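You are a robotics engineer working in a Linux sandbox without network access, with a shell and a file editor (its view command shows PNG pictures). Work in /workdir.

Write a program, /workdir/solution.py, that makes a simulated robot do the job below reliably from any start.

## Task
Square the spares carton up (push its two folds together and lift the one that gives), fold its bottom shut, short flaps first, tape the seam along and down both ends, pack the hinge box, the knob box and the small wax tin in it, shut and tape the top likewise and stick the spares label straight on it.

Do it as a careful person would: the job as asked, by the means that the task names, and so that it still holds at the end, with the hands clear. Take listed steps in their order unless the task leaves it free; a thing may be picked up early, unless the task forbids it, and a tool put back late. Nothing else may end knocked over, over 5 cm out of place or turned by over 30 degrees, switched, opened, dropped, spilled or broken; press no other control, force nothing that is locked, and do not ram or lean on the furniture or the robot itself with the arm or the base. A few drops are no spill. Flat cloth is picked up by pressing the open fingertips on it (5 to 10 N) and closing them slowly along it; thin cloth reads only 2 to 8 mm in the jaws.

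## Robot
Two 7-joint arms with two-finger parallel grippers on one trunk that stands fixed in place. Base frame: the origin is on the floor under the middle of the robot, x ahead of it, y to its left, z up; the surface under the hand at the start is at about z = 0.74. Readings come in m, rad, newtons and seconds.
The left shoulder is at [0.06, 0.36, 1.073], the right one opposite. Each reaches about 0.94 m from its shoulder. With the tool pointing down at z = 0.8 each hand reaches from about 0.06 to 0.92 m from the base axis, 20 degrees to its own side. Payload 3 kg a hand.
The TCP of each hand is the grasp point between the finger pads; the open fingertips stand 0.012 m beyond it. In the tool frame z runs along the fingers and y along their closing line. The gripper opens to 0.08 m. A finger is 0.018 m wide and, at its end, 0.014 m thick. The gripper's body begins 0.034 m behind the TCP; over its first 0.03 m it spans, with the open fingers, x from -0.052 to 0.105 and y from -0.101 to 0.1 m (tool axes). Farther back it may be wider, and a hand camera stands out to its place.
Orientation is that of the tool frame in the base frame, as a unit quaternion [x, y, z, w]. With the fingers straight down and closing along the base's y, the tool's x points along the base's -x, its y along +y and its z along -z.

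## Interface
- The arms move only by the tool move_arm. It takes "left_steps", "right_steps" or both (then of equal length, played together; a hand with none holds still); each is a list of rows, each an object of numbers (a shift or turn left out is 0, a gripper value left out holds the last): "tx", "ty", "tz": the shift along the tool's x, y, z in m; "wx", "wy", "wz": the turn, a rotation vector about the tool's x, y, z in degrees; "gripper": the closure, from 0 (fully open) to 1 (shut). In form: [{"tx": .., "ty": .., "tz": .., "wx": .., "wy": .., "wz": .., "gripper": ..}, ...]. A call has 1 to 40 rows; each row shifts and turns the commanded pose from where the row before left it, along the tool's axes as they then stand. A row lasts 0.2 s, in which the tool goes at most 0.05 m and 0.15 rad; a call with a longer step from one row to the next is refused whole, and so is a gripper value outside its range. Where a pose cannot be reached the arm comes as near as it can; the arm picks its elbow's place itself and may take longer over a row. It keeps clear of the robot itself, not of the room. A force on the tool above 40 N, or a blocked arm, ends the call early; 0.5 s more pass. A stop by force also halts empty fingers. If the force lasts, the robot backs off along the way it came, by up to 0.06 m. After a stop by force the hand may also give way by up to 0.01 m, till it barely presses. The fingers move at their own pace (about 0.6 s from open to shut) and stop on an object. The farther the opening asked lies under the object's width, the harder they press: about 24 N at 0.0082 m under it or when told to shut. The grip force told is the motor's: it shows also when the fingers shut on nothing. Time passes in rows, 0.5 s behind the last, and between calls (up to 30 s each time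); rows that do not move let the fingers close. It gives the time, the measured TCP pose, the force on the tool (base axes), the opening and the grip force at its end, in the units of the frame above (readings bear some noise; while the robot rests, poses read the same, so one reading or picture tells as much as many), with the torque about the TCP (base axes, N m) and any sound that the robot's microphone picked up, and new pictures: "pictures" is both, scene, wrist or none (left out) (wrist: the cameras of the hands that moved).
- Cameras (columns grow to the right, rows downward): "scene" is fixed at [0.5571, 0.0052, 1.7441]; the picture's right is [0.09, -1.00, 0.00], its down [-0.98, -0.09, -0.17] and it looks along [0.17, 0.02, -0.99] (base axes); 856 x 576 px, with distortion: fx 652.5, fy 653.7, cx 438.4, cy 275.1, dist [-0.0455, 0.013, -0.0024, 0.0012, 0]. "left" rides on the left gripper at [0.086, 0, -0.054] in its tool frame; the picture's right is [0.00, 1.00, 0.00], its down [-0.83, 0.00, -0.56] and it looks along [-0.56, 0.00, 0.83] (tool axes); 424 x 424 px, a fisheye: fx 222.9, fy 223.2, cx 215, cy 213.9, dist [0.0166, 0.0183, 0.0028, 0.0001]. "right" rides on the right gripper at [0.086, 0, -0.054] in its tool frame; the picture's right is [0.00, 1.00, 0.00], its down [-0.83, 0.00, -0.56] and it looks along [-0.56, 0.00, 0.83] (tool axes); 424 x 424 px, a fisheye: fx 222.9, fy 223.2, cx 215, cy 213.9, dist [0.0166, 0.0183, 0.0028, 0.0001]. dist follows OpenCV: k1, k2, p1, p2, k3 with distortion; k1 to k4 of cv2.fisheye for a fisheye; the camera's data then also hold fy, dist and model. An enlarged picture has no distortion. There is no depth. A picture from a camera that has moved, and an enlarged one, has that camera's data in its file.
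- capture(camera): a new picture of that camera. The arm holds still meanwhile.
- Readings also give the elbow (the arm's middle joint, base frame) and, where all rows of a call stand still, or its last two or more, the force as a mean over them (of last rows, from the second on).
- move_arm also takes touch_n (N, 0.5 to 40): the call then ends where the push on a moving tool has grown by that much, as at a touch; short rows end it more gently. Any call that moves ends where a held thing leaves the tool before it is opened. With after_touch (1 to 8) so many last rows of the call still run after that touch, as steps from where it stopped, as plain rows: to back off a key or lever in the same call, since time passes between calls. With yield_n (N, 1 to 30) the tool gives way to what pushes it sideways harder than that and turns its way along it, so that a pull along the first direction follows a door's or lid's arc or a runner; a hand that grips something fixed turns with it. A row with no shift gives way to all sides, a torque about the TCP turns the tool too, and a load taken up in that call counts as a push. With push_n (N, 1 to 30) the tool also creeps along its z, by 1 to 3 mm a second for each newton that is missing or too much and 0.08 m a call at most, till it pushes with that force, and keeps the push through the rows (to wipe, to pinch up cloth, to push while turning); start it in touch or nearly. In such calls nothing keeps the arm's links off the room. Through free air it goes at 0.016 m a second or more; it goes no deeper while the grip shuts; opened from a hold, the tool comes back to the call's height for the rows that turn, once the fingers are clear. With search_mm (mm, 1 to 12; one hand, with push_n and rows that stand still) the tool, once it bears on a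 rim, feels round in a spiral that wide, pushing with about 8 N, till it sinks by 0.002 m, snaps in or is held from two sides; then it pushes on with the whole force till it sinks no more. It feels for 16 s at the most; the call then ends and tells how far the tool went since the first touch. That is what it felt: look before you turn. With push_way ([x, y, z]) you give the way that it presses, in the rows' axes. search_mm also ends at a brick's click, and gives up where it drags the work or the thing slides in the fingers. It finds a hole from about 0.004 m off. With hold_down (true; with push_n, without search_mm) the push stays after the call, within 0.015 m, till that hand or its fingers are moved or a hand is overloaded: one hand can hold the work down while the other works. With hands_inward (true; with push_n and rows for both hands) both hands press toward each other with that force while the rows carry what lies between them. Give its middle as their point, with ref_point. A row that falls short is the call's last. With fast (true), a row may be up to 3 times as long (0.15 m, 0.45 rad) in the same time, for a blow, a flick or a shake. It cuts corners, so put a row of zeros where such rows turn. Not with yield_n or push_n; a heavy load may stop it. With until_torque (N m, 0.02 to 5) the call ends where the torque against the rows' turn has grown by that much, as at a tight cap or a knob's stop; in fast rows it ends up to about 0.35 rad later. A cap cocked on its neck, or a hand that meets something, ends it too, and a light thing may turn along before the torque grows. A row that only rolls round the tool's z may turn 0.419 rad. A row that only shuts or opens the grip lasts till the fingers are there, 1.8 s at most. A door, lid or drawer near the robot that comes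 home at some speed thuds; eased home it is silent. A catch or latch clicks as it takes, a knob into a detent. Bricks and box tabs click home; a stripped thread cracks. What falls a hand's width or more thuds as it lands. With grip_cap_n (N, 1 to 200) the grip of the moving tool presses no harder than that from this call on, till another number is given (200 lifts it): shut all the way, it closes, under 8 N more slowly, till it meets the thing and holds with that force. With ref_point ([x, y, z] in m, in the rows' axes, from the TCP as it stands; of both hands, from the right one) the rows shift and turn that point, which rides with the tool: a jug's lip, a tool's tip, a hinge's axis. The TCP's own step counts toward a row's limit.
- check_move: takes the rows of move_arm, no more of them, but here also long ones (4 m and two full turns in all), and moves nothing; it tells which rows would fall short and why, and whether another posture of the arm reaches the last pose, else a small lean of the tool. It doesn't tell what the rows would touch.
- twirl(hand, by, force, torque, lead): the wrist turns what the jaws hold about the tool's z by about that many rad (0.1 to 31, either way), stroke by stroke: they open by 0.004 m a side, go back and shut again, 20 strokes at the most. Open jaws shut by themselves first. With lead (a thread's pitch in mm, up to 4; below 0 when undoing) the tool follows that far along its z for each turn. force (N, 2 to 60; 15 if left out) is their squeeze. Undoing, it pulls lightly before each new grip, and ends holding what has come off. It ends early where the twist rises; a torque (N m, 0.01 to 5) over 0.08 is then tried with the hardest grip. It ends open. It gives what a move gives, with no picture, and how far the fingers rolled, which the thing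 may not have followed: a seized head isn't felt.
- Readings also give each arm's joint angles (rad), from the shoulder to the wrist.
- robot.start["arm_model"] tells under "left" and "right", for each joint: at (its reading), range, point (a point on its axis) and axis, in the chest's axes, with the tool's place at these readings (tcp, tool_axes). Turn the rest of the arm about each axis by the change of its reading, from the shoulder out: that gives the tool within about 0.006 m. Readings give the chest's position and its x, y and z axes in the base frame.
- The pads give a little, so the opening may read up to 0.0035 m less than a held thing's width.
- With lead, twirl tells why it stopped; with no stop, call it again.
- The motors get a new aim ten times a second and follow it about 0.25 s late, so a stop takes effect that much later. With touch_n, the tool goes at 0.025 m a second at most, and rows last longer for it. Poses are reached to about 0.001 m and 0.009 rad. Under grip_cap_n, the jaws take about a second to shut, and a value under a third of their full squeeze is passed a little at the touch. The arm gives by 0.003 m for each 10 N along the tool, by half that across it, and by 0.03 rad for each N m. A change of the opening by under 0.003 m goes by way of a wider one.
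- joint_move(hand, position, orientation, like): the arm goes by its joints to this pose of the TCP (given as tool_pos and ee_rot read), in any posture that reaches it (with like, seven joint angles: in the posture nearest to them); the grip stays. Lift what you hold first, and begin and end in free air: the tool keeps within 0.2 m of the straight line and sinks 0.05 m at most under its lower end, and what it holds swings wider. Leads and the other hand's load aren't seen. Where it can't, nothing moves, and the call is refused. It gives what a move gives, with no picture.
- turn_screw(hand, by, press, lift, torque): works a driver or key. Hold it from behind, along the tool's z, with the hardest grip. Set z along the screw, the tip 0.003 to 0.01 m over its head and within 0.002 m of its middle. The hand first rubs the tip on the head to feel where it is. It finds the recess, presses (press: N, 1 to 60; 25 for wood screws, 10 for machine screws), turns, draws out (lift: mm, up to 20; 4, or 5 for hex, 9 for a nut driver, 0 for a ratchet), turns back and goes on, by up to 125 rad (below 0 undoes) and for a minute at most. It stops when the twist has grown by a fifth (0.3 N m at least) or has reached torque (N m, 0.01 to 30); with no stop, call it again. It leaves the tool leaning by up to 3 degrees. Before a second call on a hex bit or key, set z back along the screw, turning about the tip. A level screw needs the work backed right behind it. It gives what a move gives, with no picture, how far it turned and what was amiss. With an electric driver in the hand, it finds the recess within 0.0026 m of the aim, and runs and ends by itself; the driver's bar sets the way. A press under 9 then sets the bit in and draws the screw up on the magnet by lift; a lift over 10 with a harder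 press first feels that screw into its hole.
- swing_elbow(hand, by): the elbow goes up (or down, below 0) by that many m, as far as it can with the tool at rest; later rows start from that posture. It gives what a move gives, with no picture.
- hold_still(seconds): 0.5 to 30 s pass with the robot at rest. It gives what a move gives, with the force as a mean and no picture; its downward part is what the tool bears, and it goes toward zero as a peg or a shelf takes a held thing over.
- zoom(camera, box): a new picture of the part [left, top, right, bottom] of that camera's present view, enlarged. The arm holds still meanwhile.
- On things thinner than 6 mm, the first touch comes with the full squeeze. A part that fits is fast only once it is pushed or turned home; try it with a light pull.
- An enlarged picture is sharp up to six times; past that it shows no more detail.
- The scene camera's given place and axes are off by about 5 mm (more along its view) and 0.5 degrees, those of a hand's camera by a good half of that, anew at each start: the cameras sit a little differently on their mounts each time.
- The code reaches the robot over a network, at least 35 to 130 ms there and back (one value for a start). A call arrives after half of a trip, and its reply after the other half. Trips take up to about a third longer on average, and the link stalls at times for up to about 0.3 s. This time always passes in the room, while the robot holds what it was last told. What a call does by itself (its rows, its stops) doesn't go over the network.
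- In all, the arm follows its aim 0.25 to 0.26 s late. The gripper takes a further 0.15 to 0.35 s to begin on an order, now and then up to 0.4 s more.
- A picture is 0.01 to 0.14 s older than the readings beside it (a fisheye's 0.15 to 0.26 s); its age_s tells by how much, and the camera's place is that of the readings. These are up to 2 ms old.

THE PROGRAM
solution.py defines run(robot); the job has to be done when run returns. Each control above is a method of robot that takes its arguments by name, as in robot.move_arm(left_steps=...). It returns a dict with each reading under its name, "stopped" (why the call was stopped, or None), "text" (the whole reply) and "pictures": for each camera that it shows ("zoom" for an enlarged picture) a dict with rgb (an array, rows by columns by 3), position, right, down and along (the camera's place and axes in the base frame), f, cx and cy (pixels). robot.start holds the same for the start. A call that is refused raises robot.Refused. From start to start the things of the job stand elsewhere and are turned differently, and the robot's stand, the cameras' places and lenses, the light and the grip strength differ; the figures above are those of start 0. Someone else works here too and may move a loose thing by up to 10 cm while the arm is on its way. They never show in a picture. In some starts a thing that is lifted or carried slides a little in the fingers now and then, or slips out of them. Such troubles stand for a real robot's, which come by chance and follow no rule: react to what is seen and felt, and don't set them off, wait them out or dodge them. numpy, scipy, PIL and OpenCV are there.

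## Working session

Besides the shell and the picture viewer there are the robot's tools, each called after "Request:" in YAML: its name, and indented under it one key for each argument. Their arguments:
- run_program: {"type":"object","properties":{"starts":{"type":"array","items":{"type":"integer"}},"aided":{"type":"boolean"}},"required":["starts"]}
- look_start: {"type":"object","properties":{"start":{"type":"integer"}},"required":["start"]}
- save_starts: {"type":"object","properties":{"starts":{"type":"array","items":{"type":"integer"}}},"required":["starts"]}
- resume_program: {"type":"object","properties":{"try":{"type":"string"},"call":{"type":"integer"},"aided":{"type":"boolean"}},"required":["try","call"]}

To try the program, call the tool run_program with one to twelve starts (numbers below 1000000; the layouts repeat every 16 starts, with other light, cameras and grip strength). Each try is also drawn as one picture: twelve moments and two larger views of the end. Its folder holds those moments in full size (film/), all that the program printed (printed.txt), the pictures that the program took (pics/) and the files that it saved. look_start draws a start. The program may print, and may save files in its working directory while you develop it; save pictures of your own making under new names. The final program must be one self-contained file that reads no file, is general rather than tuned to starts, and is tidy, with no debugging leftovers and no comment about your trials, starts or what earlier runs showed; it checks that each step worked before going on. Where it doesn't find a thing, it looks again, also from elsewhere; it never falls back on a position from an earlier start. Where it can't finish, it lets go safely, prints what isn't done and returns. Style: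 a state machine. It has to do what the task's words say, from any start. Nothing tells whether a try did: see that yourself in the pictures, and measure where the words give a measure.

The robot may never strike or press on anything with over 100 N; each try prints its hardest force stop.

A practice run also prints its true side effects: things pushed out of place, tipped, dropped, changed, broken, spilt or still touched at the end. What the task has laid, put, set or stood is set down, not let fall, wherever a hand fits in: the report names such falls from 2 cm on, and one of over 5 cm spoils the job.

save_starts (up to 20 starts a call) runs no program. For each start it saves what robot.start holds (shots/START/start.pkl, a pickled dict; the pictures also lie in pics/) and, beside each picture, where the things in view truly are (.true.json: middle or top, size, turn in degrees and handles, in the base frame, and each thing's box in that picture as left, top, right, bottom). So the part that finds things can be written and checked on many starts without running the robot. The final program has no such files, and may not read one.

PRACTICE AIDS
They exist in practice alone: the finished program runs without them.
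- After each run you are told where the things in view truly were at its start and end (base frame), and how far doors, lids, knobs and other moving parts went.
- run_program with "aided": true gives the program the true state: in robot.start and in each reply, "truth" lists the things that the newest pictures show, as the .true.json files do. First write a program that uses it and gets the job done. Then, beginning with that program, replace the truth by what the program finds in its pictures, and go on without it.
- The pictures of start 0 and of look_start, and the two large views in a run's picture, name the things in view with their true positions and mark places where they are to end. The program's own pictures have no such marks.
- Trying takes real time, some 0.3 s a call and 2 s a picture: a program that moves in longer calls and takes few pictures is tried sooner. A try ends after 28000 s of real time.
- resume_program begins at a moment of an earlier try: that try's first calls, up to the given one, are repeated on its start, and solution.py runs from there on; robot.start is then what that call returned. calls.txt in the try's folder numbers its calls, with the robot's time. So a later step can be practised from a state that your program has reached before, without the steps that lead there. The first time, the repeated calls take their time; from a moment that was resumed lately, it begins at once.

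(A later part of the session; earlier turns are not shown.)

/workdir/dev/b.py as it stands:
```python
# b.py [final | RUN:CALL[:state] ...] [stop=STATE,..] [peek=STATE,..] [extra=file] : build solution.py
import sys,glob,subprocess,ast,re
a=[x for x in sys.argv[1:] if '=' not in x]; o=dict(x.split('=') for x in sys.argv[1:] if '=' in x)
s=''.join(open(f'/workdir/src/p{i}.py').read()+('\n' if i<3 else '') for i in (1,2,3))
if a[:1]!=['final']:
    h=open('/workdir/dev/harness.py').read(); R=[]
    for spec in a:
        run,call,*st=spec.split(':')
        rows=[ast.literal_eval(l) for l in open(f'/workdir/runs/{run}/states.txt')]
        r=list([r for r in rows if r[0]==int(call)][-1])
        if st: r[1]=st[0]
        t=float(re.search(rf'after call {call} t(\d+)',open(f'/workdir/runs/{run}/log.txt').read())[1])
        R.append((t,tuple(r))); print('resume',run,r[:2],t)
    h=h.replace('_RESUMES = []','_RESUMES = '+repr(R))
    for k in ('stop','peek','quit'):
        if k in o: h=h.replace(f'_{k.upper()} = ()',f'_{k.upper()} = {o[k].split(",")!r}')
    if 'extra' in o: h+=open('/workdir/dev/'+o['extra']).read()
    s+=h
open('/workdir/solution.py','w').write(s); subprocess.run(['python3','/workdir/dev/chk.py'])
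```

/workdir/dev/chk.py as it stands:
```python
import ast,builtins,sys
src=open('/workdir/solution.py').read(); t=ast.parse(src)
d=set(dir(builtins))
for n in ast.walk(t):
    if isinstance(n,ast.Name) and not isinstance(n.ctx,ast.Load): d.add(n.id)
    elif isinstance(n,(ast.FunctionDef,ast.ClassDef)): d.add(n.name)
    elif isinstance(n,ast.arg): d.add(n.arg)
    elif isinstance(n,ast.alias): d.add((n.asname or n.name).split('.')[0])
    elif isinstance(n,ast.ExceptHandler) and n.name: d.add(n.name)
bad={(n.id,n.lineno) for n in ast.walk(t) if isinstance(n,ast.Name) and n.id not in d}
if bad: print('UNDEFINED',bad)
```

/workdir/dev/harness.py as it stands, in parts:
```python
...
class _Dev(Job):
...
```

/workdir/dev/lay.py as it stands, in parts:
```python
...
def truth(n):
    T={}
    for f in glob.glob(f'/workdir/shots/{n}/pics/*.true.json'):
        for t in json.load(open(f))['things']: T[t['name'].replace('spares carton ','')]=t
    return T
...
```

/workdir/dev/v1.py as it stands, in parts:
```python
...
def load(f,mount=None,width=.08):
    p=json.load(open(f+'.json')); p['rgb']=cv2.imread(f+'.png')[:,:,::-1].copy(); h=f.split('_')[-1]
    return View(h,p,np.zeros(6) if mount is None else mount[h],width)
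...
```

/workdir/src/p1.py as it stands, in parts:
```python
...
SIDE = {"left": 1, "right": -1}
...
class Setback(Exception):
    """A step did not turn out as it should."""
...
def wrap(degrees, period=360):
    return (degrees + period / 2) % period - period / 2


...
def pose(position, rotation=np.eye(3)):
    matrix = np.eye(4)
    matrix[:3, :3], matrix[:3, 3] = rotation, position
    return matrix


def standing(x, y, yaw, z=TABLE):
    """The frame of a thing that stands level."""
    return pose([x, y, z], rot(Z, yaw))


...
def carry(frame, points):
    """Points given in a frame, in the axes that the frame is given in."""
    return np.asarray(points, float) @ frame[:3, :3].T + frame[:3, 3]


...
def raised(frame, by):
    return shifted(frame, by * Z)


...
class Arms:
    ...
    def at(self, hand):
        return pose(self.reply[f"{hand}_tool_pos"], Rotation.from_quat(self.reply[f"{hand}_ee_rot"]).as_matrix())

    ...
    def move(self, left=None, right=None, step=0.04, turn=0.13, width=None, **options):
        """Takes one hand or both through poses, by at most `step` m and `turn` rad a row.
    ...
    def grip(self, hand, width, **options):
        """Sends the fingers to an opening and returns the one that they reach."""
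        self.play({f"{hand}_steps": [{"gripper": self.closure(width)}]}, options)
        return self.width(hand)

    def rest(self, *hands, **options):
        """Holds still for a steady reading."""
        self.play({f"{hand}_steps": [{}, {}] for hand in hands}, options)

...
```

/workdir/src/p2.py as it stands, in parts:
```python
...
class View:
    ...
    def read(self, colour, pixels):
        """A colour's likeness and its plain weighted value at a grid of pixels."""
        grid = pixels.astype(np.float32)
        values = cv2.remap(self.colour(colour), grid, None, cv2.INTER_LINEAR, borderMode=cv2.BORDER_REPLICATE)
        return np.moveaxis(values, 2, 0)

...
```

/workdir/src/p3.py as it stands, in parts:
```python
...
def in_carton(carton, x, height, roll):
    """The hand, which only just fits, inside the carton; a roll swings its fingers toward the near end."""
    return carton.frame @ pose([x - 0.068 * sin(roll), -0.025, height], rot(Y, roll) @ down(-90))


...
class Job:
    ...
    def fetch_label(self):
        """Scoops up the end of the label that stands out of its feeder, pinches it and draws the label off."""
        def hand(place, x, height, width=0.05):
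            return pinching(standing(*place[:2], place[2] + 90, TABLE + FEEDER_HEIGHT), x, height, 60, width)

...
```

```bash
cd /workdir; ls runs/045_start228/pics | grep png | tail -32 | tr '\n' ' '; cat dev/mt.py; cat dev/pk.py
```

```text
318_right.png 350_left.png 350_right.png 355_right.png 365_right.png 390_left.png 390_right.png 395_left.png 395_right.png 397_left.png 397_right.png 400_right.png 404_left.png 404_right.png 406_left.png 406_right.png 411_right.png 415_left.png 415_right.png 417_left.png 417_right.png 420_right.png 424_left.png 424_right.png 426_left.png 426_right.png 430_right.png 434_left.png 434_right.png 437_left.png 437_right.png 441_right.png import sys,glob,os
from PIL import Image,ImageDraw
# mt.py cols width globs...
cols,w=int(sys.argv[1]),int(sys.argv[2]); fs=[f for g in sys.argv[3:] for f in sorted(glob.glob('/workdir/'+g)) if not os.path.basename(f).startswith('000') or '000' in g]
ims=[Image.open(f).convert('RGB') for f in fs]
ims=[i.resize((w,int(i.height*w/i.width)),Image.LANCZOS) for i in ims]
rows=[ims[i:i+cols] for i in range(0,len(ims),cols)]
W=Image.new('RGB',(w*min(cols,len(ims)),sum(max(i.height for i in r) for r in rows))); y=k=0
for r in rows:
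    for j,i in enumerate(r):
        ImageDraw.Draw(i).text((3,3),fs[k].split('/')[3][-8:]+' '+os.path.basename(fs[k])[:-4],fill=(255,255,0)); k+=1; W.paste(i,(j*w,y))
    y+=max(i.height for i in r)
W.save('/workdir/pics/m.png'); print(len(fs),W.size)
# pk.py RUN.. : items in the carton's frame at each inspection while packing
import sys,pickle,ast
exec(''.join(open(f'/workdir/src/p{i}.py').read() for i in (1,2,3)))
for run in sys.argv[1:]:
    last=None
    for n,ts in pickle.load(open(f'/workdir/runs/{run}/truth.pkl','rb')):
        T={t['name']:t for t in ts}; I=T.get('spares carton inside')
        if not I: continue
        F=standing(*I['top'][:2],I['yaw']); o=''
        for k in ('hinge box','knob box','small wax tin'):
            if k in T:
                p=carry(np.linalg.inv(F),T[k]['centre'])
                if np.abs(p[:2]).max()<.2: o+=f" {k[-9:-4]}{np.round(p*1000).astype(int)} y{wrap(T[k]['yaw']-I['yaw'],180):.0f} t{T[k]['tilt']}"
        if o and o!=last: print(run,n,f"{I['yaw']:.0f}",o); last=o
```

```bash
cd /workdir; python3 dev/mt.py 3 424 'runs/045_start228/pics/355_right.png' 'runs/045_start228/pics/365_right.png' 'runs/045_start228/pics/390_right.png' 'runs/045_start228/pics/390_left.png' 'runs/045_start228/pics/318_right.png' 'runs/045_start228/pics/350_right.png'; ls runs/045_start228/film; grep -n "" runs/045_start228/calls.txt | sed -n 345,372p | cut -c1-150
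```

```text
6 (1272, 848)
00_0s.png
01_39s.png
02_77s.png
03_109s.png
04_162s.png
05_229s.png
06_317s.png
07_447s.png
08_625s.png
09_734s.png
10_859s.png
11_969s.png
345:345 880.0 s move_arm
346:346 883.2 s move_arm
347:347 886.0 s move_arm
348:348 887.1 s move_arm
349:349 889.9 s move_arm
350:350 890.7 s move_arm
351:351 893.9 s move_arm
352:352 894.9 s move_arm
353:353 897.8 s move_arm
354:354 898.9 s move_arm
355:355 900.1 s joint_move
356:356 904.0 s move_arm
357:357 906.8 s move_arm
358:358 907.9 s move_arm
359:359 910.7 s move_arm
360:360 911.5 s move_arm
361:361 914.7 s move_arm
362:362 915.8 s move_arm
363:363 918.5 s move_arm
364:364 919.5 s move_arm
365:365 922.0 s move_arm
366:366 924.8 s move_arm
367:367 925.8 s move_arm
368:368 928.6 s move_arm
369:369 929.5 s move_arm
370:370 932.7 s move_arm
371:371 933.7 s move_arm
372:372 936.4 s move_arm
```

View /workdir/pics/m.png

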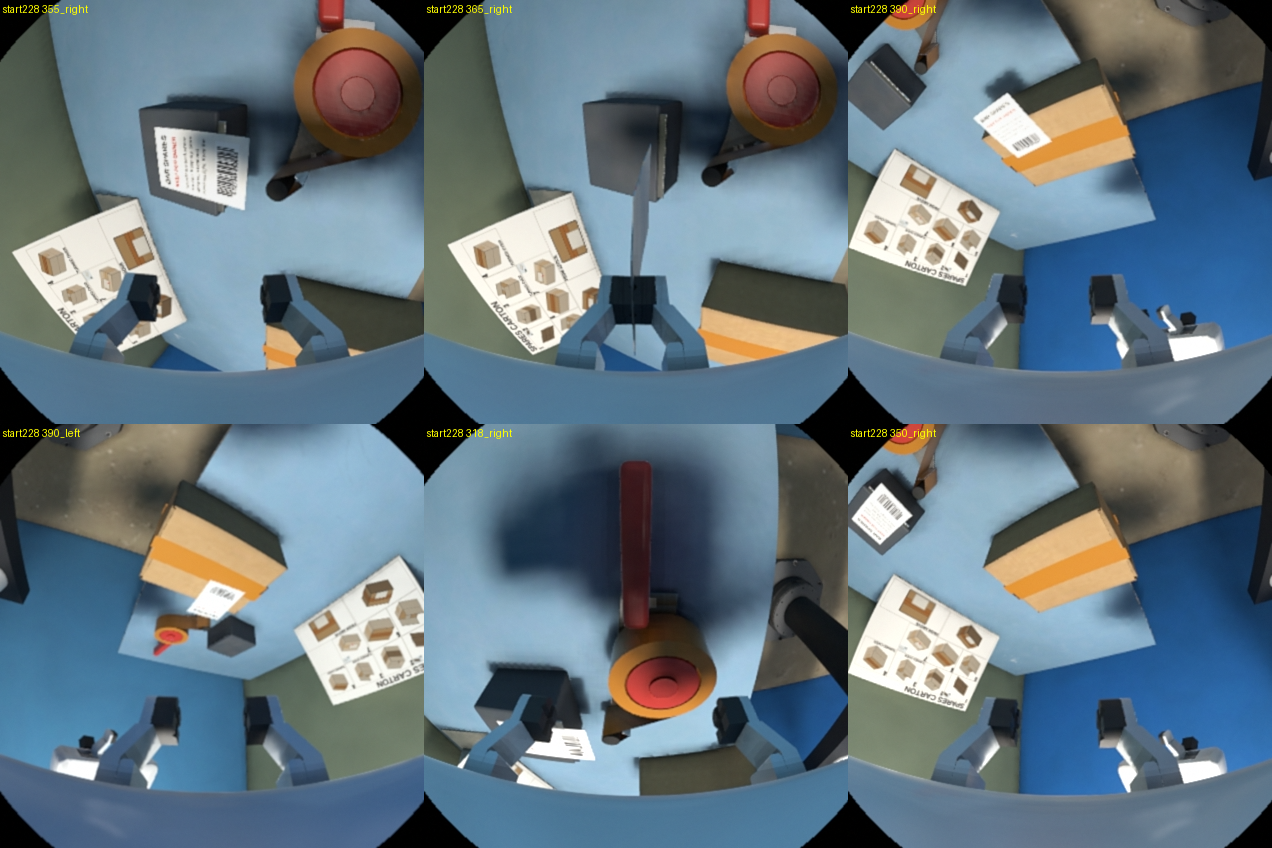

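```bash
cd /workdir; for r in 243 249 252 254; do ls runs/045_start$r/pics | grep right.png | tail -3 | tr '\n' ' '; echo; done; python3 - <<'E'
import pickle,numpy as np
np.set_printoptions(precision=3,suppress=True)
for r in (228,243,249,252,254):
    T=pickle.load(open(f'/workdir/runs/045_start{r}/truth.pkl','rb'))
    out=[]
    for n,ts in T:
        for t in ts:
            if 'label' in t['name'] and 'feeder' not in t['name']:
                out.append((n,t))
    for n,t in out[-(9 if r==228 else 3):][:5]: print(r,n,{k:v for k,v in t.items() if k not in('box','name')})
E
```

```text
328_right.png 337_right.png 362_right.png 
387_right.png 396_right.png 422_right.png 
414_right.png 423_right.png 448_right.png 
331_right.png 340_right.png 365_right.png 
228 362 {'centre': [0.692, -0.08, 0.843], 'size': [0.076, 0.114, 0.0], 'yaw': -178.0, 'tilt': 0, 'foot_top_z': [0.842, 0.845]}
228 364 {'centre': [0.692, -0.08, 0.843], 'size': [0.076, 0.114, 0.0], 'yaw': -178.0, 'tilt': 0, 'foot_top_z': [0.842, 0.845]}
228 367 {'centre': [0.692, -0.08, 0.843], 'size': [0.076, 0.114, 0.0], 'yaw': -178.0, 'tilt': 0, 'foot_top_z': [0.842, 0.845]}
228 371 {'centre': [0.692, -0.08, 0.843], 'size': [0.076, 0.114, 0.0], 'yaw': -178.0, 'tilt': 0, 'foot_top_z': [0.842, 0.845]}
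228 373 {'centre': [0.692, -0.08, 0.843], 'size': [0.076, 0.114, 0.0], 'yaw': -178.0, 'tilt': 0, 'foot_top_z': [0.842, 0.845]}
243 280 {'centre': [0.815, -0.4, 0.815], 'size': [0.076, 0.114, 0.0], 'yaw': -90.0, 'tilt': 0, 'foot_top_z': [0.814, 0.816]}
243 289 {'centre': [0.743, -0.399, 0.933], 'size': [0.076, 0.114, 0.0], 'yaw': -90.0, 'tilt': 67, 'foot_top_z': [0.881, 0.984]}
243 313 {'centre': [0.646, -0.087, 0.845], 'size': [0.076, 0.114, 0.0], 'yaw': -90.0, 'tilt': 0, 'foot_top_z': [0.845, 0.845]}
249 335 {'centre': [0.815, -0.3, 0.815], 'size': [0.076, 0.114, 0.0], 'yaw': -90.0, 'tilt': 0, 'foot_top_z': [0.814, 0.816]}
249 344 {'centre': [0.744, -0.301, 0.932], 'size': [0.076, 0.114, 0.0], 'yaw': -90.0, 'tilt': 67, 'foot_top_z': [0.881, 0.984]}
249 368 {'centre': [0.642, -0.042, 0.845], 'size': [0.076, 0.114, 0.0], 'yaw': -90.0, 'tilt': 0, 'foot_top_z': [0.845, 0.845]}
252 362 {'centre': [0.815, -0.3, 0.815], 'size': [0.076, 0.114, 0.0], 'yaw': -90.0, 'tilt': 0, 'foot_top_z': [0.814, 0.816]}
252 371 {'centre': [0.744, -0.3, 0.933], 'size': [0.076, 0.114, 0.0], 'yaw': -90.0, 'tilt': 66, 'foot_top_z': [0.881, 0.985]}
252 395 {'centre': [0.645, -0.037, 0.845], 'size': [0.076, 0.114, 0.0], 'yaw': -90.0, 'tilt': 0, 'foot_top_z': [0.845, 0.845]}
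254 282 {'centre': [0.891, -0.256, 0.815], 'size': [0.076, 0.114, 0.0], 'yaw': -121.0, 'tilt': 0, 'foot_top_z': [0.814, 0.816]}
254 291 {'centre': [0.83, -0.22, 0.931], 'size': [0.076, 0.114, 0.0], 'yaw': -121.0, 'tilt': 67, 'foot_top_z': [0.879, 0.983]}
254 315 {'centre': [0.642, -0.006, 0.845], 'size': [0.076, 0.114, 0.0], 'yaw': -89.0, 'tilt': 0, 'foot_top_z': [0.845, 0.845]}
```

```bash
cd /workdir; python3 - <<'E'
import pickle,numpy as np
np.set_printoptions(precision=3,suppress=True)
for r in (228,):
    T=pickle.load(open(f'/workdir/runs/045_start{r}/truth.pkl','rb'))
    for n,ts in T:
        for t in ts:
            if 'label' in t['name'] and 295<n<340:
                print(r,n,{k:v for k,v in t.items() if k not in('box',)})
E
python3 dev/mt.py 3 424 'runs/045_start228/pics/365_right.png' 'runs/045_start243/pics/337_right.png' 'runs/045_start254/pics/340_right.png' 'runs/045_start228/pics/355_right.png' 'runs/045_start243/pics/328_right.png' 'runs/045_start254/pics/331_right.png'; sed -n 312,324p runs/045_start228/calls.txt; grep -n "^  31[5-9]\|^  32[01]" runs/045_start228/log.txt | cut -c1-300
```

```text
228 300 {'name': 'spares label', 'centre': [0.844, -0.282, 0.815], 'size': [0.076, 0.114, 0.0], 'yaw': -99.0, 'tilt': 0, 'foot_top_z': [0.814, 0.816]}
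228 305 {'name': 'spares label', 'centre': [0.844, -0.282, 0.815], 'size': [0.076, 0.114, 0.0], 'yaw': -99.0, 'tilt': 0, 'foot_top_z': [0.814, 0.816]}
228 305 {'name': 'label feeder', 'centre': [0.87, -0.286, 0.777], 'size': [0.12, 0.118, 0.075], 'yaw': -99.0, 'tilt': 0, 'foot_top_z': [0.74, 0.815]}
228 314 {'name': 'spares label', 'centre': [0.769, -0.271, 0.942], 'size': [0.076, 0.114, 0.0], 'yaw': -99.0, 'tilt': 67, 'foot_top_z': [0.89, 0.994]}
228 314 {'name': 'label feeder', 'centre': [0.87, -0.286, 0.777], 'size': [0.12, 0.118, 0.075], 'yaw': -99.0, 'tilt': 0, 'foot_top_z': [0.74, 0.815]}
228 338 {'name': 'spares label', 'centre': [0.692, -0.08, 0.843], 'size': [0.076, 0.114, 0.0], 'yaw': -178.0, 'tilt': 0, 'foot_top_z': [0.842, 0.845]}
6 (1272, 848)
312 815.6 s move_arm
313 817.2 s move_arm
314 818.2 s move_arm
315 821.5 s move_arm
316 825.5 s move_arm
317 826.9 s move_arm
318 828.2 s move_arm
319 830.6 s move_arm
320 832.6 s move_arm
321 834.5 s move_arm
322 838.9 s move_arm
323 841.1 s move_arm
324 842.5 s move_arm
475:  315 t822 stick_label:1423 R[ 0.628 -0.04   0.954] f[-0.1 -0.3  0.5] w0.6
476:  316 t826 stick_label:1424 R[ 0.595 -0.042  0.873] f[ 1.   1.2 -0.1] w0.6
477:  317 t827 stick_label:1427 R[ 0.601 -0.041  0.877] f[ 0.   0.5 -0.5] w12.2
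478:  318 t828 stick_label:1427 R[ 0.605 -0.042  0.881] f[0.1 0.  0.3] w24.3
479:  319 t831 stick_label:1428 R[ 0.577 -0.041  0.879] f[-0.7  0.2  0.4] w24.3
480:  320 t833 stick_label:1429 R[ 0.547 -0.041  0.877] f[ 0.2 -0.9 -0.5] w24.3
481:  321 t834 stick_label:1430 R[ 0.527 -0.042  0.921] f[-0.2  0.5  0.4] w24.3
```

View /workdir/pics/m.png

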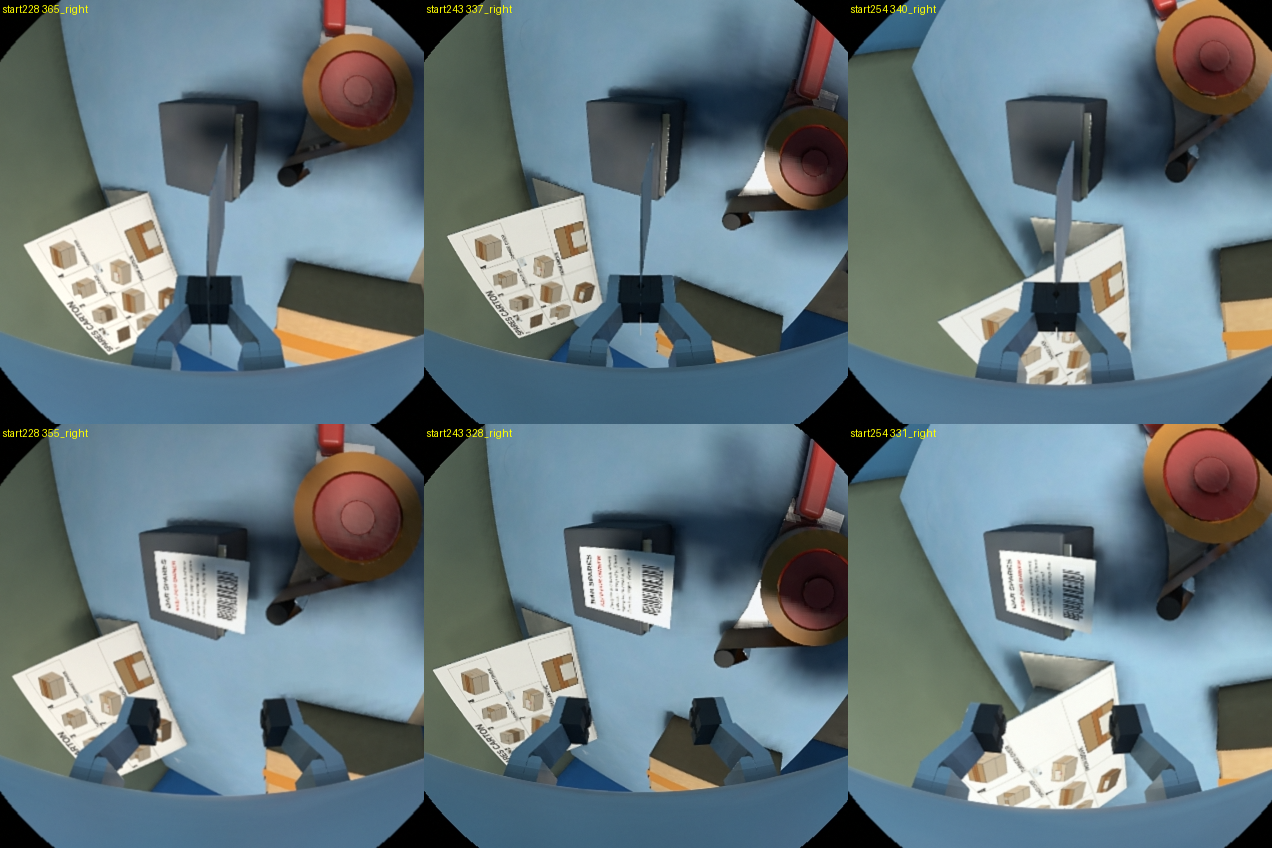

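```bash
cd /workdir; cat > dev/lb.py <<'E'
# lb.py RUNGLOB.. : label in the tool frame after the pinch, vision error, and where it ended
import sys,pickle,glob,re
exec(''.join(open(f'/workdir/src/p{i}.py').read() for i in (1,2,3)))
np.set_printoptions(precision=1,suppress=True)
for d in sorted(f for g in sys.argv[1:] for f in glob.glob('/workdir/runs/'+g)):
    try: T=pickle.load(open(d+'/truth.pkl','rb')); J={j[0]:j[2] for j in pickle.load(open(d+'/joints.pkl','rb'))}
    except Exception: continue
    log=open(d+'/log.txt').read(); o=''; home=None; last=None
    for n,ts in T:
        N={t['name']:t for t in ts}; L=N.get('spares label')
        if not L: continue
        if L['tilt']>30:
            H=pose(J[n]['right_tool_pos'],Rotation.from_quat(J[n]['right_ee_rot']).as_matrix())
            o+=f" inhand{carry(np.linalg.inv(H),L['centre'])*1000} t{L['tilt']}"
        elif L['centre'][2]<.82 and not o: home=L
        elif 'spares carton inside' in N:
            I=N['spares carton inside']; F=standing(*I['top'][:2],wrap(I['yaw'],180))
            last=f" end{carry(np.linalg.inv(F),L['centre'])*1000} y{wrap(L['yaw']-I['yaw']+90,180):.0f} z{L['foot_top_z']}"
    m=re.findall(r'STATE fetch_label.*?fit white \[([^\]]*)\]',log,re.S)
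    if o and m and home:
        v=np.array(m[0].split(),float); print(d[-12:],'vis err',carry(np.linalg.inv(standing(*home['centre'][:2],home['yaw']+90)),[*v[:2],.74])[:2]*1000,f"{v[2]-home['yaw']:.1f}",o,last)
E
python3 dev/lb.py '03*' '04*'
```

```text
036_start208 vis err [-1.2 -0.8] -0.2  inhand[-0.5  5.4 62. ] t67 inhand[ 0.4  7.4 61.8] t55  end[  8. -42. 105.] y0 z[0.845, 0.845]
036_start213 vis err [0.9 0.4] 0.1  inhand[ 1.9  5.3 55.2] t66 inhand[ 1.5  7.6 54.8] t55  end[  6. -41. 105.] y0 z[0.845, 0.845]
045_start228 vis err [3.  0.5] 0.1  inhand[ 1.4  5.  45.7] t67  end[ 47.9 -72.6 103. ] y-85 z[0.842, 0.845]
045_start243 vis err [1. 1.] -0.1  inhand[ 0.4  5.3 57.9] t67  end[  0. -40. 105.] y0 z[0.845, 0.845]
045_start249 vis err [0. 1.] 0.0  inhand[ 0.7  5.6 58.6] t67  end[ -1. -42. 105.] y0 z[0.845, 0.845]
045_start252 vis err [0. 1.] 0.3  inhand[ 0.9  5.2 58.9] t66  end[  0. -40. 105.] y0 z[0.845, 0.845]
045_start254 vis err [ 1.4 -0.3] -0.3  inhand[ 0.7  5.9 58.3] t67  end[  0. -41. 105.] y1 z[0.845, 0.845]
```

```bash
cd /workdir; nproc; cp -r src dev/src_ctx9
cat > dev/x4.py <<'E'

def _see(s, tag):
    a = s.arms; a.rest("left", pictures="wrist")
    T = {t["name"]: t for t in a.reply.get("truth") or []}
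    o = f"  P {tag} tcp{carry(np.linalg.inv(s.carton.frame), a.at('left')[:3,3])*1000} f{np.array(a.reply['left_ft_force'])} m{np.array(a.reply['left_moment'])}"
    for k in ("hinge box", "knob box", "small wax tin", "spares carton inside"):
        if k in T: o += f" {k[-9:]}{np.round(carry(np.linalg.inv(s.carton.frame), T[k].get('centre') or T[k]['top'])*1000)} y{T[k]['yaw']:.0f} t{T[k].get('tilt')}"
    print(o, file=_log)

def _probe(s, roll0):
    c, a = s.carton, s.arms
    _see(s, "released")
    a.move(left=[raised(a.at("left"), 0.025), in_carton(c, 0, 0.075, 0)], step=0.012)
    a.grip("left", 0)
    _see(s, "above")
    for x, roll in ((0, 27), (-0.005, 20)):
        a.move(left=in_carton(c, x, 0.072, roll), step=0.012)
        b = a.move(left=in_carton(c, x, 0.036, roll), touch_n=4)
        _see(s, f"touch {b} roll {roll}")
        if b:
            a.move(left=raised(a.at("left"), -0.003), step=0.002)
            _see(s, "pressed")
        a.move(left=raised(a.at("left"), 0.025), step=0.012)
    raise Setback("end")
_Dev.push_to_end = _probe
_Dev.let_go = lambda s: None
E
python3 dev/b.py 045_start228:182 quit=pack extra=x4.py
```

```text
2
resume 045_start228 [182, 'pack'] 472.0
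```

Request:
resume_program:
  try: "045_start228"
  call: 182
  aided: true

```text
start 228: the program ran to its end; ended at 486 s after 8 calls; force stops 6, the hardest at 47 N; side effects: sp hinges is still touched; sp carton front bottom is still touched; picture: runs/046_start228/film.png
truly, at the start (base frame, m): spares carton middle [0.725, 0.113, 0.742], turned -102.0 degrees; hinge box middle [0.773, 0.31, 0.755], turned 36.0 degrees; spares carton inside top [0.681, 0.123, 0.823], turned -102.0 degrees; knob box middle [0.664, 0.305, 0.758], turned 88.0 degrees; small wax tin middle [0.919, 0.23, 0.757], turned 129.0 degrees; spares label middle [0.844, -0.282, 0.815], turned -99.0 degrees; spares carton right bottom flap middle [0.6, -0.054, 0.745], turned to -0.0 degrees (shut 90.0, open 0.0); spares carton left bottom flap middle [0.646, 0.161, 0.748], turned to 0.0 degrees (shut 90.0, open 0.0); spares carton back bottom flap middle [0.602, -0.024, 0.751], turned to 0.0 degrees (shut 90.0, open 0.0); spares carton front bottom flap middle [0.636, 0.133, 0.742], turned to 0.0 degrees (shut 90.0, open 0.0); spares carton back wall middle [0.691, -0.043, 0.751], turned to 178.0 degrees (shut 90.0, open 0.0); spares carton left wall middle [0.731, 0.143, 0.748], turned to 2.0 degrees (shut 90.0, open 0.0); spares carton back top flap middle [0.781, -0.062, 0.751], turned to 0.0 degrees (shut 90.0, open 0.0); red tape gun middle [0.696, -0.385, 0.769], turned 80.0 degrees; label feeder middle [0.87, -0.286, 0.777], turned -99.0 degrees; spares carton left top flap middle [0.817, 0.124, 0.748], turned to 0.0 degrees (shut 90.0, open 0.0)
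truly, at the end (base frame, m): spares carton middle [0.599, -0.017, 0.871], turned -87.0 degrees; hinge box middle [0.663, -0.019, 0.964], turned 89.0 degrees; knob box middle [0.645, 0.355, 0.758], turned 93.0 degrees; small wax tin middle [0.769, 0.455, 0.757], turned 145.0 degrees; spares label middle [0.844, -0.282, 0.815], turned -99.0 degrees; spares carton front bottom flap middle [0.598, -0.017, 0.962], turned to -1.9 degrees (shut 90.0, open 0.0); spares carton right bottom flap middle [0.686, -0.101, 0.947], turned to 44.2 degrees (shut 90.0, open 0.0); spares carton left bottom flap middle [0.675, 0.057, 0.933], turned to 68.9 degrees (shut 90.0, open 0.0); spares carton back bottom flap middle [0.772, -0.017, 0.962], turned to -13.5 degrees (shut 90.0, open 0.0); spares carton back wall middle [0.763, -0.018, 0.871], turned to 93.2 degrees (shut 90.0, open 0.0); spares carton right wall middle [0.686, -0.129, 0.871], turned to 86.8 degrees (shut 90.0, open 0.0); spares carton left wall middle [0.676, 0.095, 0.871], turned to 86.8 degrees (shut 90.0, open 0.0); spares carton front top flap middle [0.595, -0.017, 0.78], turned to -6.4 degrees (shut 90.0, open 0.0); spares carton back top flap middle [0.762, -0.018, 0.78], turned to 1.1 degrees (shut 90.0, open 0.0); spares carton right top flap middle [0.686, -0.128, 0.784], turned to 1.4 degrees (shut 90.0, open 0.0); spares carton left top flap middle [0.676, 0.095, 0.784], turned to -1.0 degrees (shut 90.0, open 0.0)
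truly, parts that move: spares carton right bottom flap turns from 90 (shut) to 0 (open) degrees: -0 at the start, -0 to 91.1 on the way, 44.2 at the end; spares carton left bottom flap turns from 90 (shut) to 0 (open) degrees: 0 at the start, 0 to 80.9 on the way, 68.9 at the end; spares carton back bottom flap turns from 90 (shut) to 0 (open) degrees: 0 at the start, -30.9 to 0 on the way, -13.5 at the end; spares carton front bottom flap turns from 90 (shut) to 0 (open) degrees: 0 at the start, -7.7 to 1.5 on the way, -1.9 at the end; spares carton back wall turns from 90 (shut) to 0 (open) degrees: 178 at the start, 45 to 178 on the way, 93.2 at the end; spares carton left wall turns from 90 (shut) to 0 (open) degrees: 2 at the start, 2 to 135 on the way, 86.8 at the end; spares carton back top flap turns from 90 (shut) to 0 (open) degrees: 0 at the start, -0.3 to 2.5 on the way, 1.1 at the end; spares carton left top flap turns from 90 (shut) to 0 (open) degrees: 0 at the start, -1.7 to 0 on the way, -1 at the end
pack: the arm stopped in row 21 (left hand): the force on the tool passed its limit at 40 N (the readings are from after the stop); the commanded pose is now the measured one
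Not done: pack the carton, fold the top shut, tape the top, stick the label on.
```

```bash
cd /workdir; python3 dev/lg.py 045_start255 s; python3 dev/lg.py 045_start252 s; grep -n "SETBACK" runs/045_start255/log.txt | head -3; python3 - <<'E'
import pickle,numpy as np
for r in (255,252):
    T=pickle.load(open(f'/workdir/runs/045_start{r}/truth.pkl','rb')); last=None
    for n,ts in T:
        for t in ts:
            if 'gun' in t['name']:
                o=(t['centre'],t['yaw'],t['tilt'])
                if o!=last: print(r,n,o); last=o
E
```

```text
survey@0 clear_space@6 
   SETBACK clear_space: Setback('the fingers missed the knob box')
take_stock@15 clear_space@25 clear_space@36 clear_space@47 place_flat@47 square_up@58 stand_up@71 fold_short_flaps@81 turn_lengthwise@86 spread_back_flap@95 fold_front_flap@100 fold_back_flap@109 hold_shut@117 fetch_gun@124 
   132 t325 fetch_gun:1279 R[.753 -.109 1.142] f[0. 3.6 -.9] w.1 HEARD thud, thud STOP row 7 (right hand): the held thing left the tool; the commanded pose is now the measured [left_still pressing with: 17]

   SETBACK fetch_gun: Setback('the arm stopped in row 7 (right hand): the held thing left the tool; the commanded pose is now the measured one')
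take_stock@134 return_gun@136 
   SETBACK return_gun: Setback('the right hand fell short of its aim')
take_stock@141 return_gun@143 
   SETBACK return_gun: Setback('the right hand fell short of its aim')
take_stock@147 return_gun@149 
   SETBACK return_gun: Setback('the right hand fell short of its aim')
take_stock@154 return_gun@156 
   SETBACK return_gun: Setback('the right hand fell short of its aim')
take_stock@161 return_gun@163 
   SETBACK return_gun: Setback('the right hand fell short of its aim')

survey@0 clear_space@6 clear_space@17 place_flat@17 square_up@25 stand_up@40 fold_short_flaps@49 turn_lengthwise@55 spread_back_flap@64 fold_front_flap@69 fold_back_flap@78 hold_shut@86 fetch_gun@93 
   100 t237 fetch_gun:1279 R[.633 -.375 .988] f[-.2 .8 .2] w.0 STOP row 11 (right hand): the held thing left the tool; the commanded pose is now the measured [left_still pressing with: 17]

   SETBACK fetch_gun: Setback('the arm stopped in row 11 (right hand): the held thing left the tool; the commanded pose is now the measured one')
take_stock@102 return_gun@104 take_stock@115 hold_shut@119 fetch_gun@126 tape_far_end@135 tape_seam@140 tape_near_end@144 check_tape@149 turn_over@159 spread_back_flap@170 pack@176 pack@195 
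   202 t495 pick_up L[.694 .388 .827] f[-.5 -.7 -.2] w.0 STOP row 7 (left hand): the held thing left the tool; the commanded pose is now the measured o

   SETBACK pack: Setback('the arm stopped in row 7 (left hand): the held thing left the tool; the commanded pose is now the measured one')
take_stock@204 pack@209 pack@234 turn_crosswise@247 fold_short_flaps@257 turn_lengthwise@262 fold_front_flap@270 fold_back_flap@279 hold_shut@287 fetch_gun@294 
   SETBACK fetch_gun: Setback('the tape gun slipped out')

   301 t729 let_go R[.646 -.403 .83] f[.2 .5 0.] w.0 STOP row 1 (right hand): the held thing left the tool; the commanded pose is now the measured [left_still pressing with: 17]
take_stock@302 return_gun@304 take_stock@315 hold_shut@319 fetch_gun@326 tape_far_end@335 tape_seam@340 tape_near_end@344 check_tape@349 fetch_label@359 stick_label@371 press_label@378 
32:SETBACK clear_space: Setback('the fingers missed the knob box')
206:SETBACK fetch_gun: Setback('the arm stopped in row 7 (right hand): the held thing left the tool; the commanded pose is now the measured one')
222:SETBACK return_gun: Setback('the right hand fell short of its aim')
255 2 ([0.728, -0.516, 0.769], 100.0, 0)
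252 2 ([0.635, -0.366, 0.769], 82.0, 0)
252 104 ([0.678, -0.435, 0.769], 87.0, 0)
252 117 ([0.634, -0.366, 0.769], 83.0, 0)
252 175 ([0.634, -0.366, 0.769], 84.0, 0)
252 304 ([0.643, -0.382, 0.769], 83.0, 0)
252 317 ([0.633, -0.367, 0.769], 85.0, 0)
252 358 ([0.631, -0.367, 0.769], 86.0, 0)
```

```bash
cd /workdir; python3 dev/lg.py 045_start255 124 142 | grep -v "^fit sh"| cut -c1-170;  python3 dev/lg.py 045_start255 6 16 | cut -c1-150; python3 dev/lg.py 045_start252 93 101 | grep -v "^fit sh"| cut -c1-170; grep -h -o " g[0-9]*" runs/045_start255/log.txt | tr '\n' ' '; ls runs/045_start255/film
```

```text
124 t302 push:248<hold_down:1222<hold_shut:1215 L[.606 -.052 .938] f[-1.4 1.5 17.9] w30.4 [left_still pressing with: 17]
STATE fetch_gun after call 124 t302 inverted
125 t306 views<close_in:781<pick_up:838 R[.752 -.551 .89] f[.9 .8 -.1] w79.7 [left_still pressing with: 17]
fit red [.727 -.515 100.638 .74] score .68 from [.73 -.518 101.443]
127 t309 pick_up:840<fetch_gun:1278 R[.751 -.548 .804] f[.1 -1.3 .7] w43.8 [left_still pressing with: 17]
128 t311 pick_up:841<fetch_gun:1278 R[.75 -.547 .768] f[1. .1 .4] w43.8 [left_still pressing with: 17]
129 t312 grip<pick_up:843<fetch_gun:1278 R[.749 -.547 .769] f[1.3 .5 -.8] w22.0 g41 [left_still pressing with: 17]
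130 t314 pick_up:848<fetch_gun:1278 R[.75 -.546 .829] f[.2 -.2 -5.3] w22.0 [left_still pressing with: 17]
131 t323 fetch_gun:1279 R[.683 -.252 1.132] f[-.3 .4 -5.3] w22.0 [left_still pressing with: 17]
132 t325 fetch_gun:1279 R[.753 -.109 1.142] f[0. 3.6 -.9] w.1 HEARD thud, thud STOP row 7 (right hand): the held thing left the tool; the commanded pose is now the measur
SETBACK fetch_gun: Setback('the arm stopped in row 7 (right hand): the held thing left the tool; the commanded pose is now the measured one')
133 t325 let_go R[.753 -.113 1.141] f[.3 .2 -.6] w.1 g32 [left_still pressing with: 17]
134 t328 let_go L[.606 -.052 1.061] f[.6 -.6 -.7] w31.0
STATE take_stock after call 134 t328 inverted
135 t332 views<table_views<find:768 L[.61 .259 1.127] f[-.6 -.3 -.6] w31.0 R[.61 -.26 1.128] f[0. -.7 -.2] w.1
fit red [.958 -.083 121.486 .74] score .92 from [.952 -.084 120.]
fit red [1.081 -.219 304.218 .74] score .51 from [1.072 -.208 310.]
fit blue [.823 .354 59.623 .74] score .73 from [.82 .355 59.163]
fit green [.731 .247 6.564 .74] score .83 from [.732 .247 6.951]
fit yellow [.596 .255 9.711 .74] score .59 from [.595 .255 10.05]
fit yellow [.597 .255 9.582 .74] score .76 from [.595 .255 10.05]
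STATE return_gun after call 136 t333 inverted
137 t336 stand_by:974<return_gun:1269 L[.55 .281 1.101] f[.8 .2 -.2] w31.0 R[.55 -.38 1.1] f[-.6 .5 .2] w.1
138 t338 lift_elbow:241<stand_by:978<return_gun:1269 JM [-0. -.2 0. 2.2 -.1 1.1 -.9] -> [-0. -.2 -0. 2.2 -0. 1.1 -.9]
139 t341 views<close_in:781<pick_up:838 R[.82 -.211 1.082] f[.5 -.5 -.4] w79.7 [right hand out of reach, approached as far as the arm can: row 9 (row 9: the arm is stretc
SETBACK return_gun: Setback('the right hand fell short of its aim')
140 t342 let_go R[.82 -.211 1.082] f[0. .6 0.] w79.7
141 t342 let_go L[.55 .28 1.101] f[.1 -.1 0.] w31.0
STATE take_stock after call 141 t342 inverted
142 t346 views<table_views<find:768 L[.609 .261 1.127] f[-1.2 -.4 -.7] w31.0 R[.608 -.26 1.126] f[-.2 -.5 -.1] w79.7

fit card [.657 -.146 -17.571 .74 -0. 0. .001 -.002] score .81 from [.658 -.148 -17.683]
STATE clear_space after call 6 t18
7 t20 stand_by:974 L[.55 .28 1.101] f[.4 0. .2] w79.8 R[.551 -.381 1.1] f[.2 .4 .3] w79.8
8 t24 views<close_in:781<pick_up:838 L[.791 .151 .89] f[-.3 .1 .8] w79.8
fit blue [.79 .149 43.083 .74] score .99 from [.792 .151 43.224]
10 t27 pick_up:840 L[.79 .149 .807] f[.4 -.2 -.4] w73.9
11 t30 pick_up:841 L[.79 .15 .772] f[.6 -.8 .4] w73.9
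12 t31 grip<pick_up:843 L[.79 .15 .772] f[-.3 -.8 -.7] w.0 g32
13 t32 grip<pick_up:844 L[.79 .15 .772] f[.3 .2 -.3] w79.8
SETBACK clear_space: Setback('the fingers missed the knob box')
14 t33 let_go R[.551 -.38 1.1] f[.8 -.5 0.] w79.8
15 t37 let_go L[.792 .149 1.07] f[.1 -.5 -.1] w79.8
STATE take_stock after call 15 t37
16 t42 views<table_views<find:768 L[.61 .26 1.129] f[-.1 .2 -1.6] w79.8 R[.609 -.26 1.127] f[.5 -.1 .1] w79.8

93 t221 push:248<hold_down:1222<hold_shut:1215 L[.61 .004 .938] f[-2.5 .3 17.2] w31.0 [left_still pressing with: 17]
STATE fetch_gun after call 93 t221 inverted
94 t225 views<close_in:781<pick_up:838 R[.647 -.402 .888] f[-.3 -.3 -.7] w80.0 [left_still pressing with: 17]
fit red [.635 -.365 83.066 .74] score .81 from [.636 -.365 83.142]
96 t228 pick_up:840<fetch_gun:1278 R[.646 -.403 .804] f[.8 .1 .5] w43.7 [left_still pressing with: 17]
97 t230 pick_up:841<fetch_gun:1278 R[.645 -.403 .768] f[-.1 -.7 -.5] w43.7 [left_still pressing with: 17]
98 t232 grip<pick_up:843<fetch_gun:1278 R[.646 -.403 .769] f[0. -.2 -.5] w22.2 g40 [left_still pressing with: 17]
99 t234 pick_up:848<fetch_gun:1278 R[.646 -.403 .828] f[.1 .7 -4.2] w22.2 [left_still pressing with: 17]
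100 t237 fetch_gun:1279 R[.633 -.375 .988] f[-.2 .8 .2] w.0 STOP row 11 (right hand): the held thing left the tool; the commanded pose is now the measured [left_still pre
SETBACK fetch_gun: Setback('the arm stopped in row 11 (right hand): the held thing left the tool; the commanded pose is now the measured one')
101 t238 let_go R[.632 -.375 1.07] f[-.1 .3 -.3] w.0 [left_still pressing with: 17]

 g  g  g  g32  g  g  g  g41  g  g  g41  g  g  g41  g  g  g41  g  g  g  g41  g32  g  g  g  g  g 00_0s.png
01_25s.png
02_49s.png
03_69s.png
04_95s.png
05_120s.png
06_152s.png
07_183s.png
08_234s.png
09_280s.png
10_346s.png
11_394s.png
```

View /workdir/runs/045_start255/film.png

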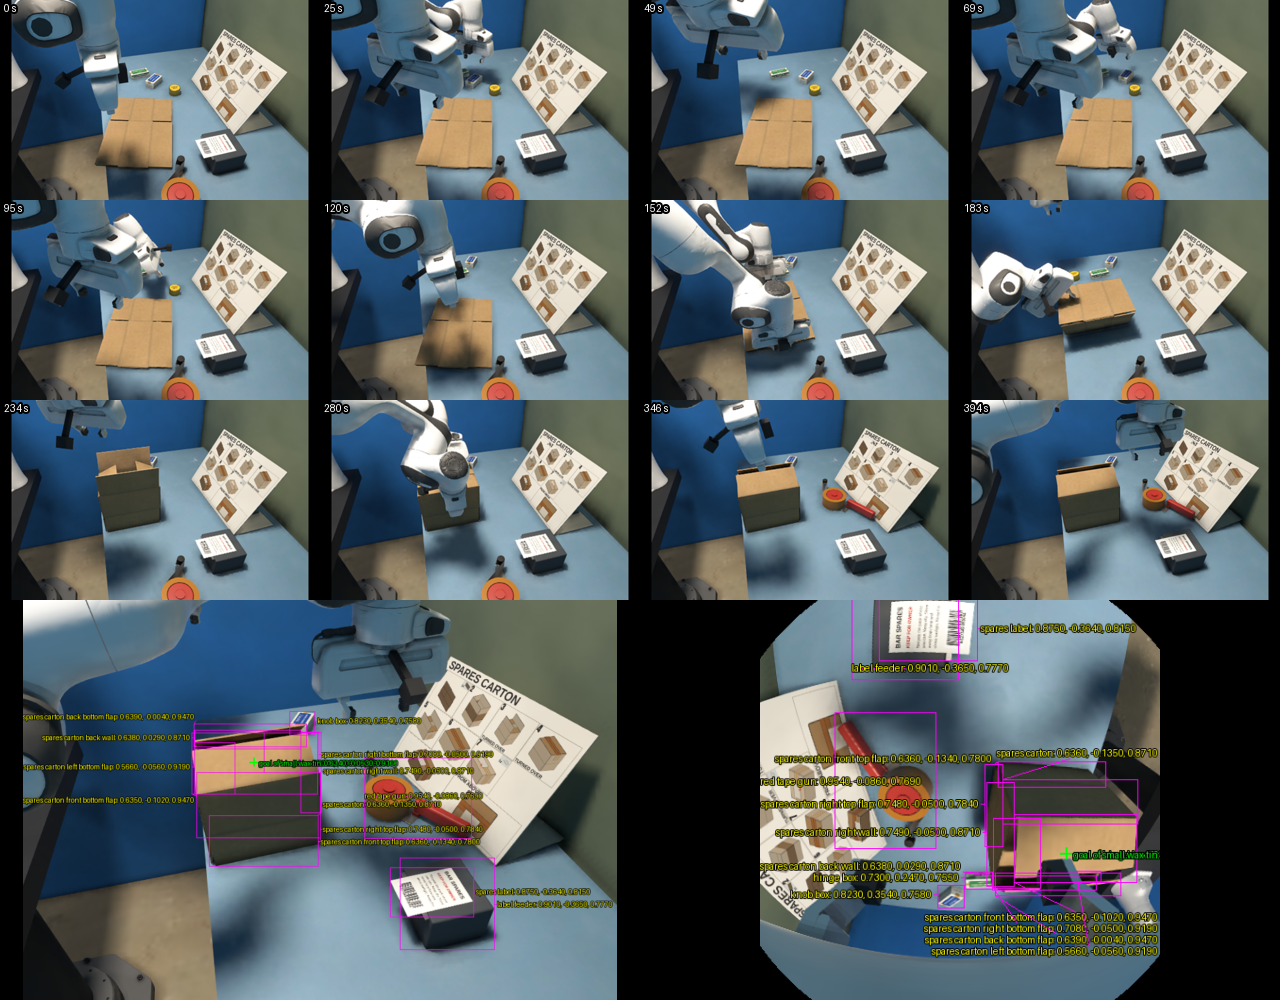

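```bash
cd /workdir; for d in runs/0[34]*; do [ -f $d/log.txt ] || continue; n=$(grep -c "grip<pick_up\|grip:[0-9]*<pick_up" $d/log.txt); s=$(grep "held thing left" $d/log.txt | grep -v SETBACK | sed -E 's/ STOP.*//; s/ +/ /g' | cut -c1-120 | tr '\n' '|'); m=$(grep -c "SETBACK.*\(missed the [khst]\|came down\|not where\)" $d/log.txt); echo "$(basename $d) picks $n misses $m $s"; done
```

```text
030_start0 picks 2 misses 0 
030_start3 picks 6 misses 0 
030_start9 picks 4 misses 0 
036_start200 picks 7 misses 0 
036_start205 picks 8 misses 0 
036_start208 picks 9 misses 0 
036_start209 picks 3 misses 0 
036_start213 picks 9 misses 0  268 t649 pick_up:813<tape_seam:1155 R[ 0.663 -0.41 0.828] f[-0.7 0. -0.8] w0.2|
036_start219 picks 3 misses 0 
037_start200 picks 0 misses 0 
038_start219 picks 0 misses 0 
039_start200 picks 2 misses 0 
039_start209 picks 4 misses 1 
039_start213 picks 3 misses 0 
039_start219 picks 1 misses 0 
040_start200 picks 3 misses 0  15 t36 set_down:842<clear_space:939 L[0.718 0.27 0.827] f[ 0.5 -0.1 -1.1] w0.0|
040_start208 picks 4 misses 0 
040_start213 picks 3 misses 0 
040_start219 picks 1 misses 0 
041_start208 picks 5 misses 0 
041_start213 picks 4 misses 0 
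041_start219 picks 6 misses 0  80 t194 fold_back_flap:1159 L[ 0.637 -0.019 0.945] f[0.9 2. 3.6] w39.8 R[ 0.638 -0.121 0.918] f[ 1.8 -2.4 4.1] w56.5|
042_start226 picks 9 misses 0 
042_start228 picks 5 misses 0 
042_start230 picks 3 misses 3  112 t265 fetch_gun:1240 R[ 0.761 -0.421 0.867] f[-0.7 0.2 0.4] w0.0|
042_start231 picks 9 misses 0  80 t203 fold_back_flap:1184 L[0.641 0.087 0.987] f[0.2 2.7 1. ] w39.4|
042_start234 picks 4 misses 0 
043_start0 picks 0 misses 0 
044_start0 picks 0 misses 0 
045_start228 picks 8 misses 5 
045_start243 picks 6 misses 0 
045_start249 picks 8 misses 1 
045_start252 picks 11 misses 0  100 t237 fetch_gun:1279 R[ 0.633 -0.375 0.988] f[-0.2 0.8 0.2] w0.0| 202 t495 pick_up:848<pack:1363 L[0.694 0.388 0.827] f[-0.5 -0.7 -0.2] w0.0| 301 t729 let_go:728<run:696<run:1607 R[ 0.646 -0.403 0.83 ] f[0.2 0.5 0. ] w0.0|
045_start254 picks 6 misses 0 
045_start255 picks 5 misses 1  132 t325 fetch_gun:1279 R[ 0.753 -0.109 1.142] f[ 0. 3.6 -0.9] w0.1 HEARD thud, thud|
046_start228 picks 1 misses 0 
```

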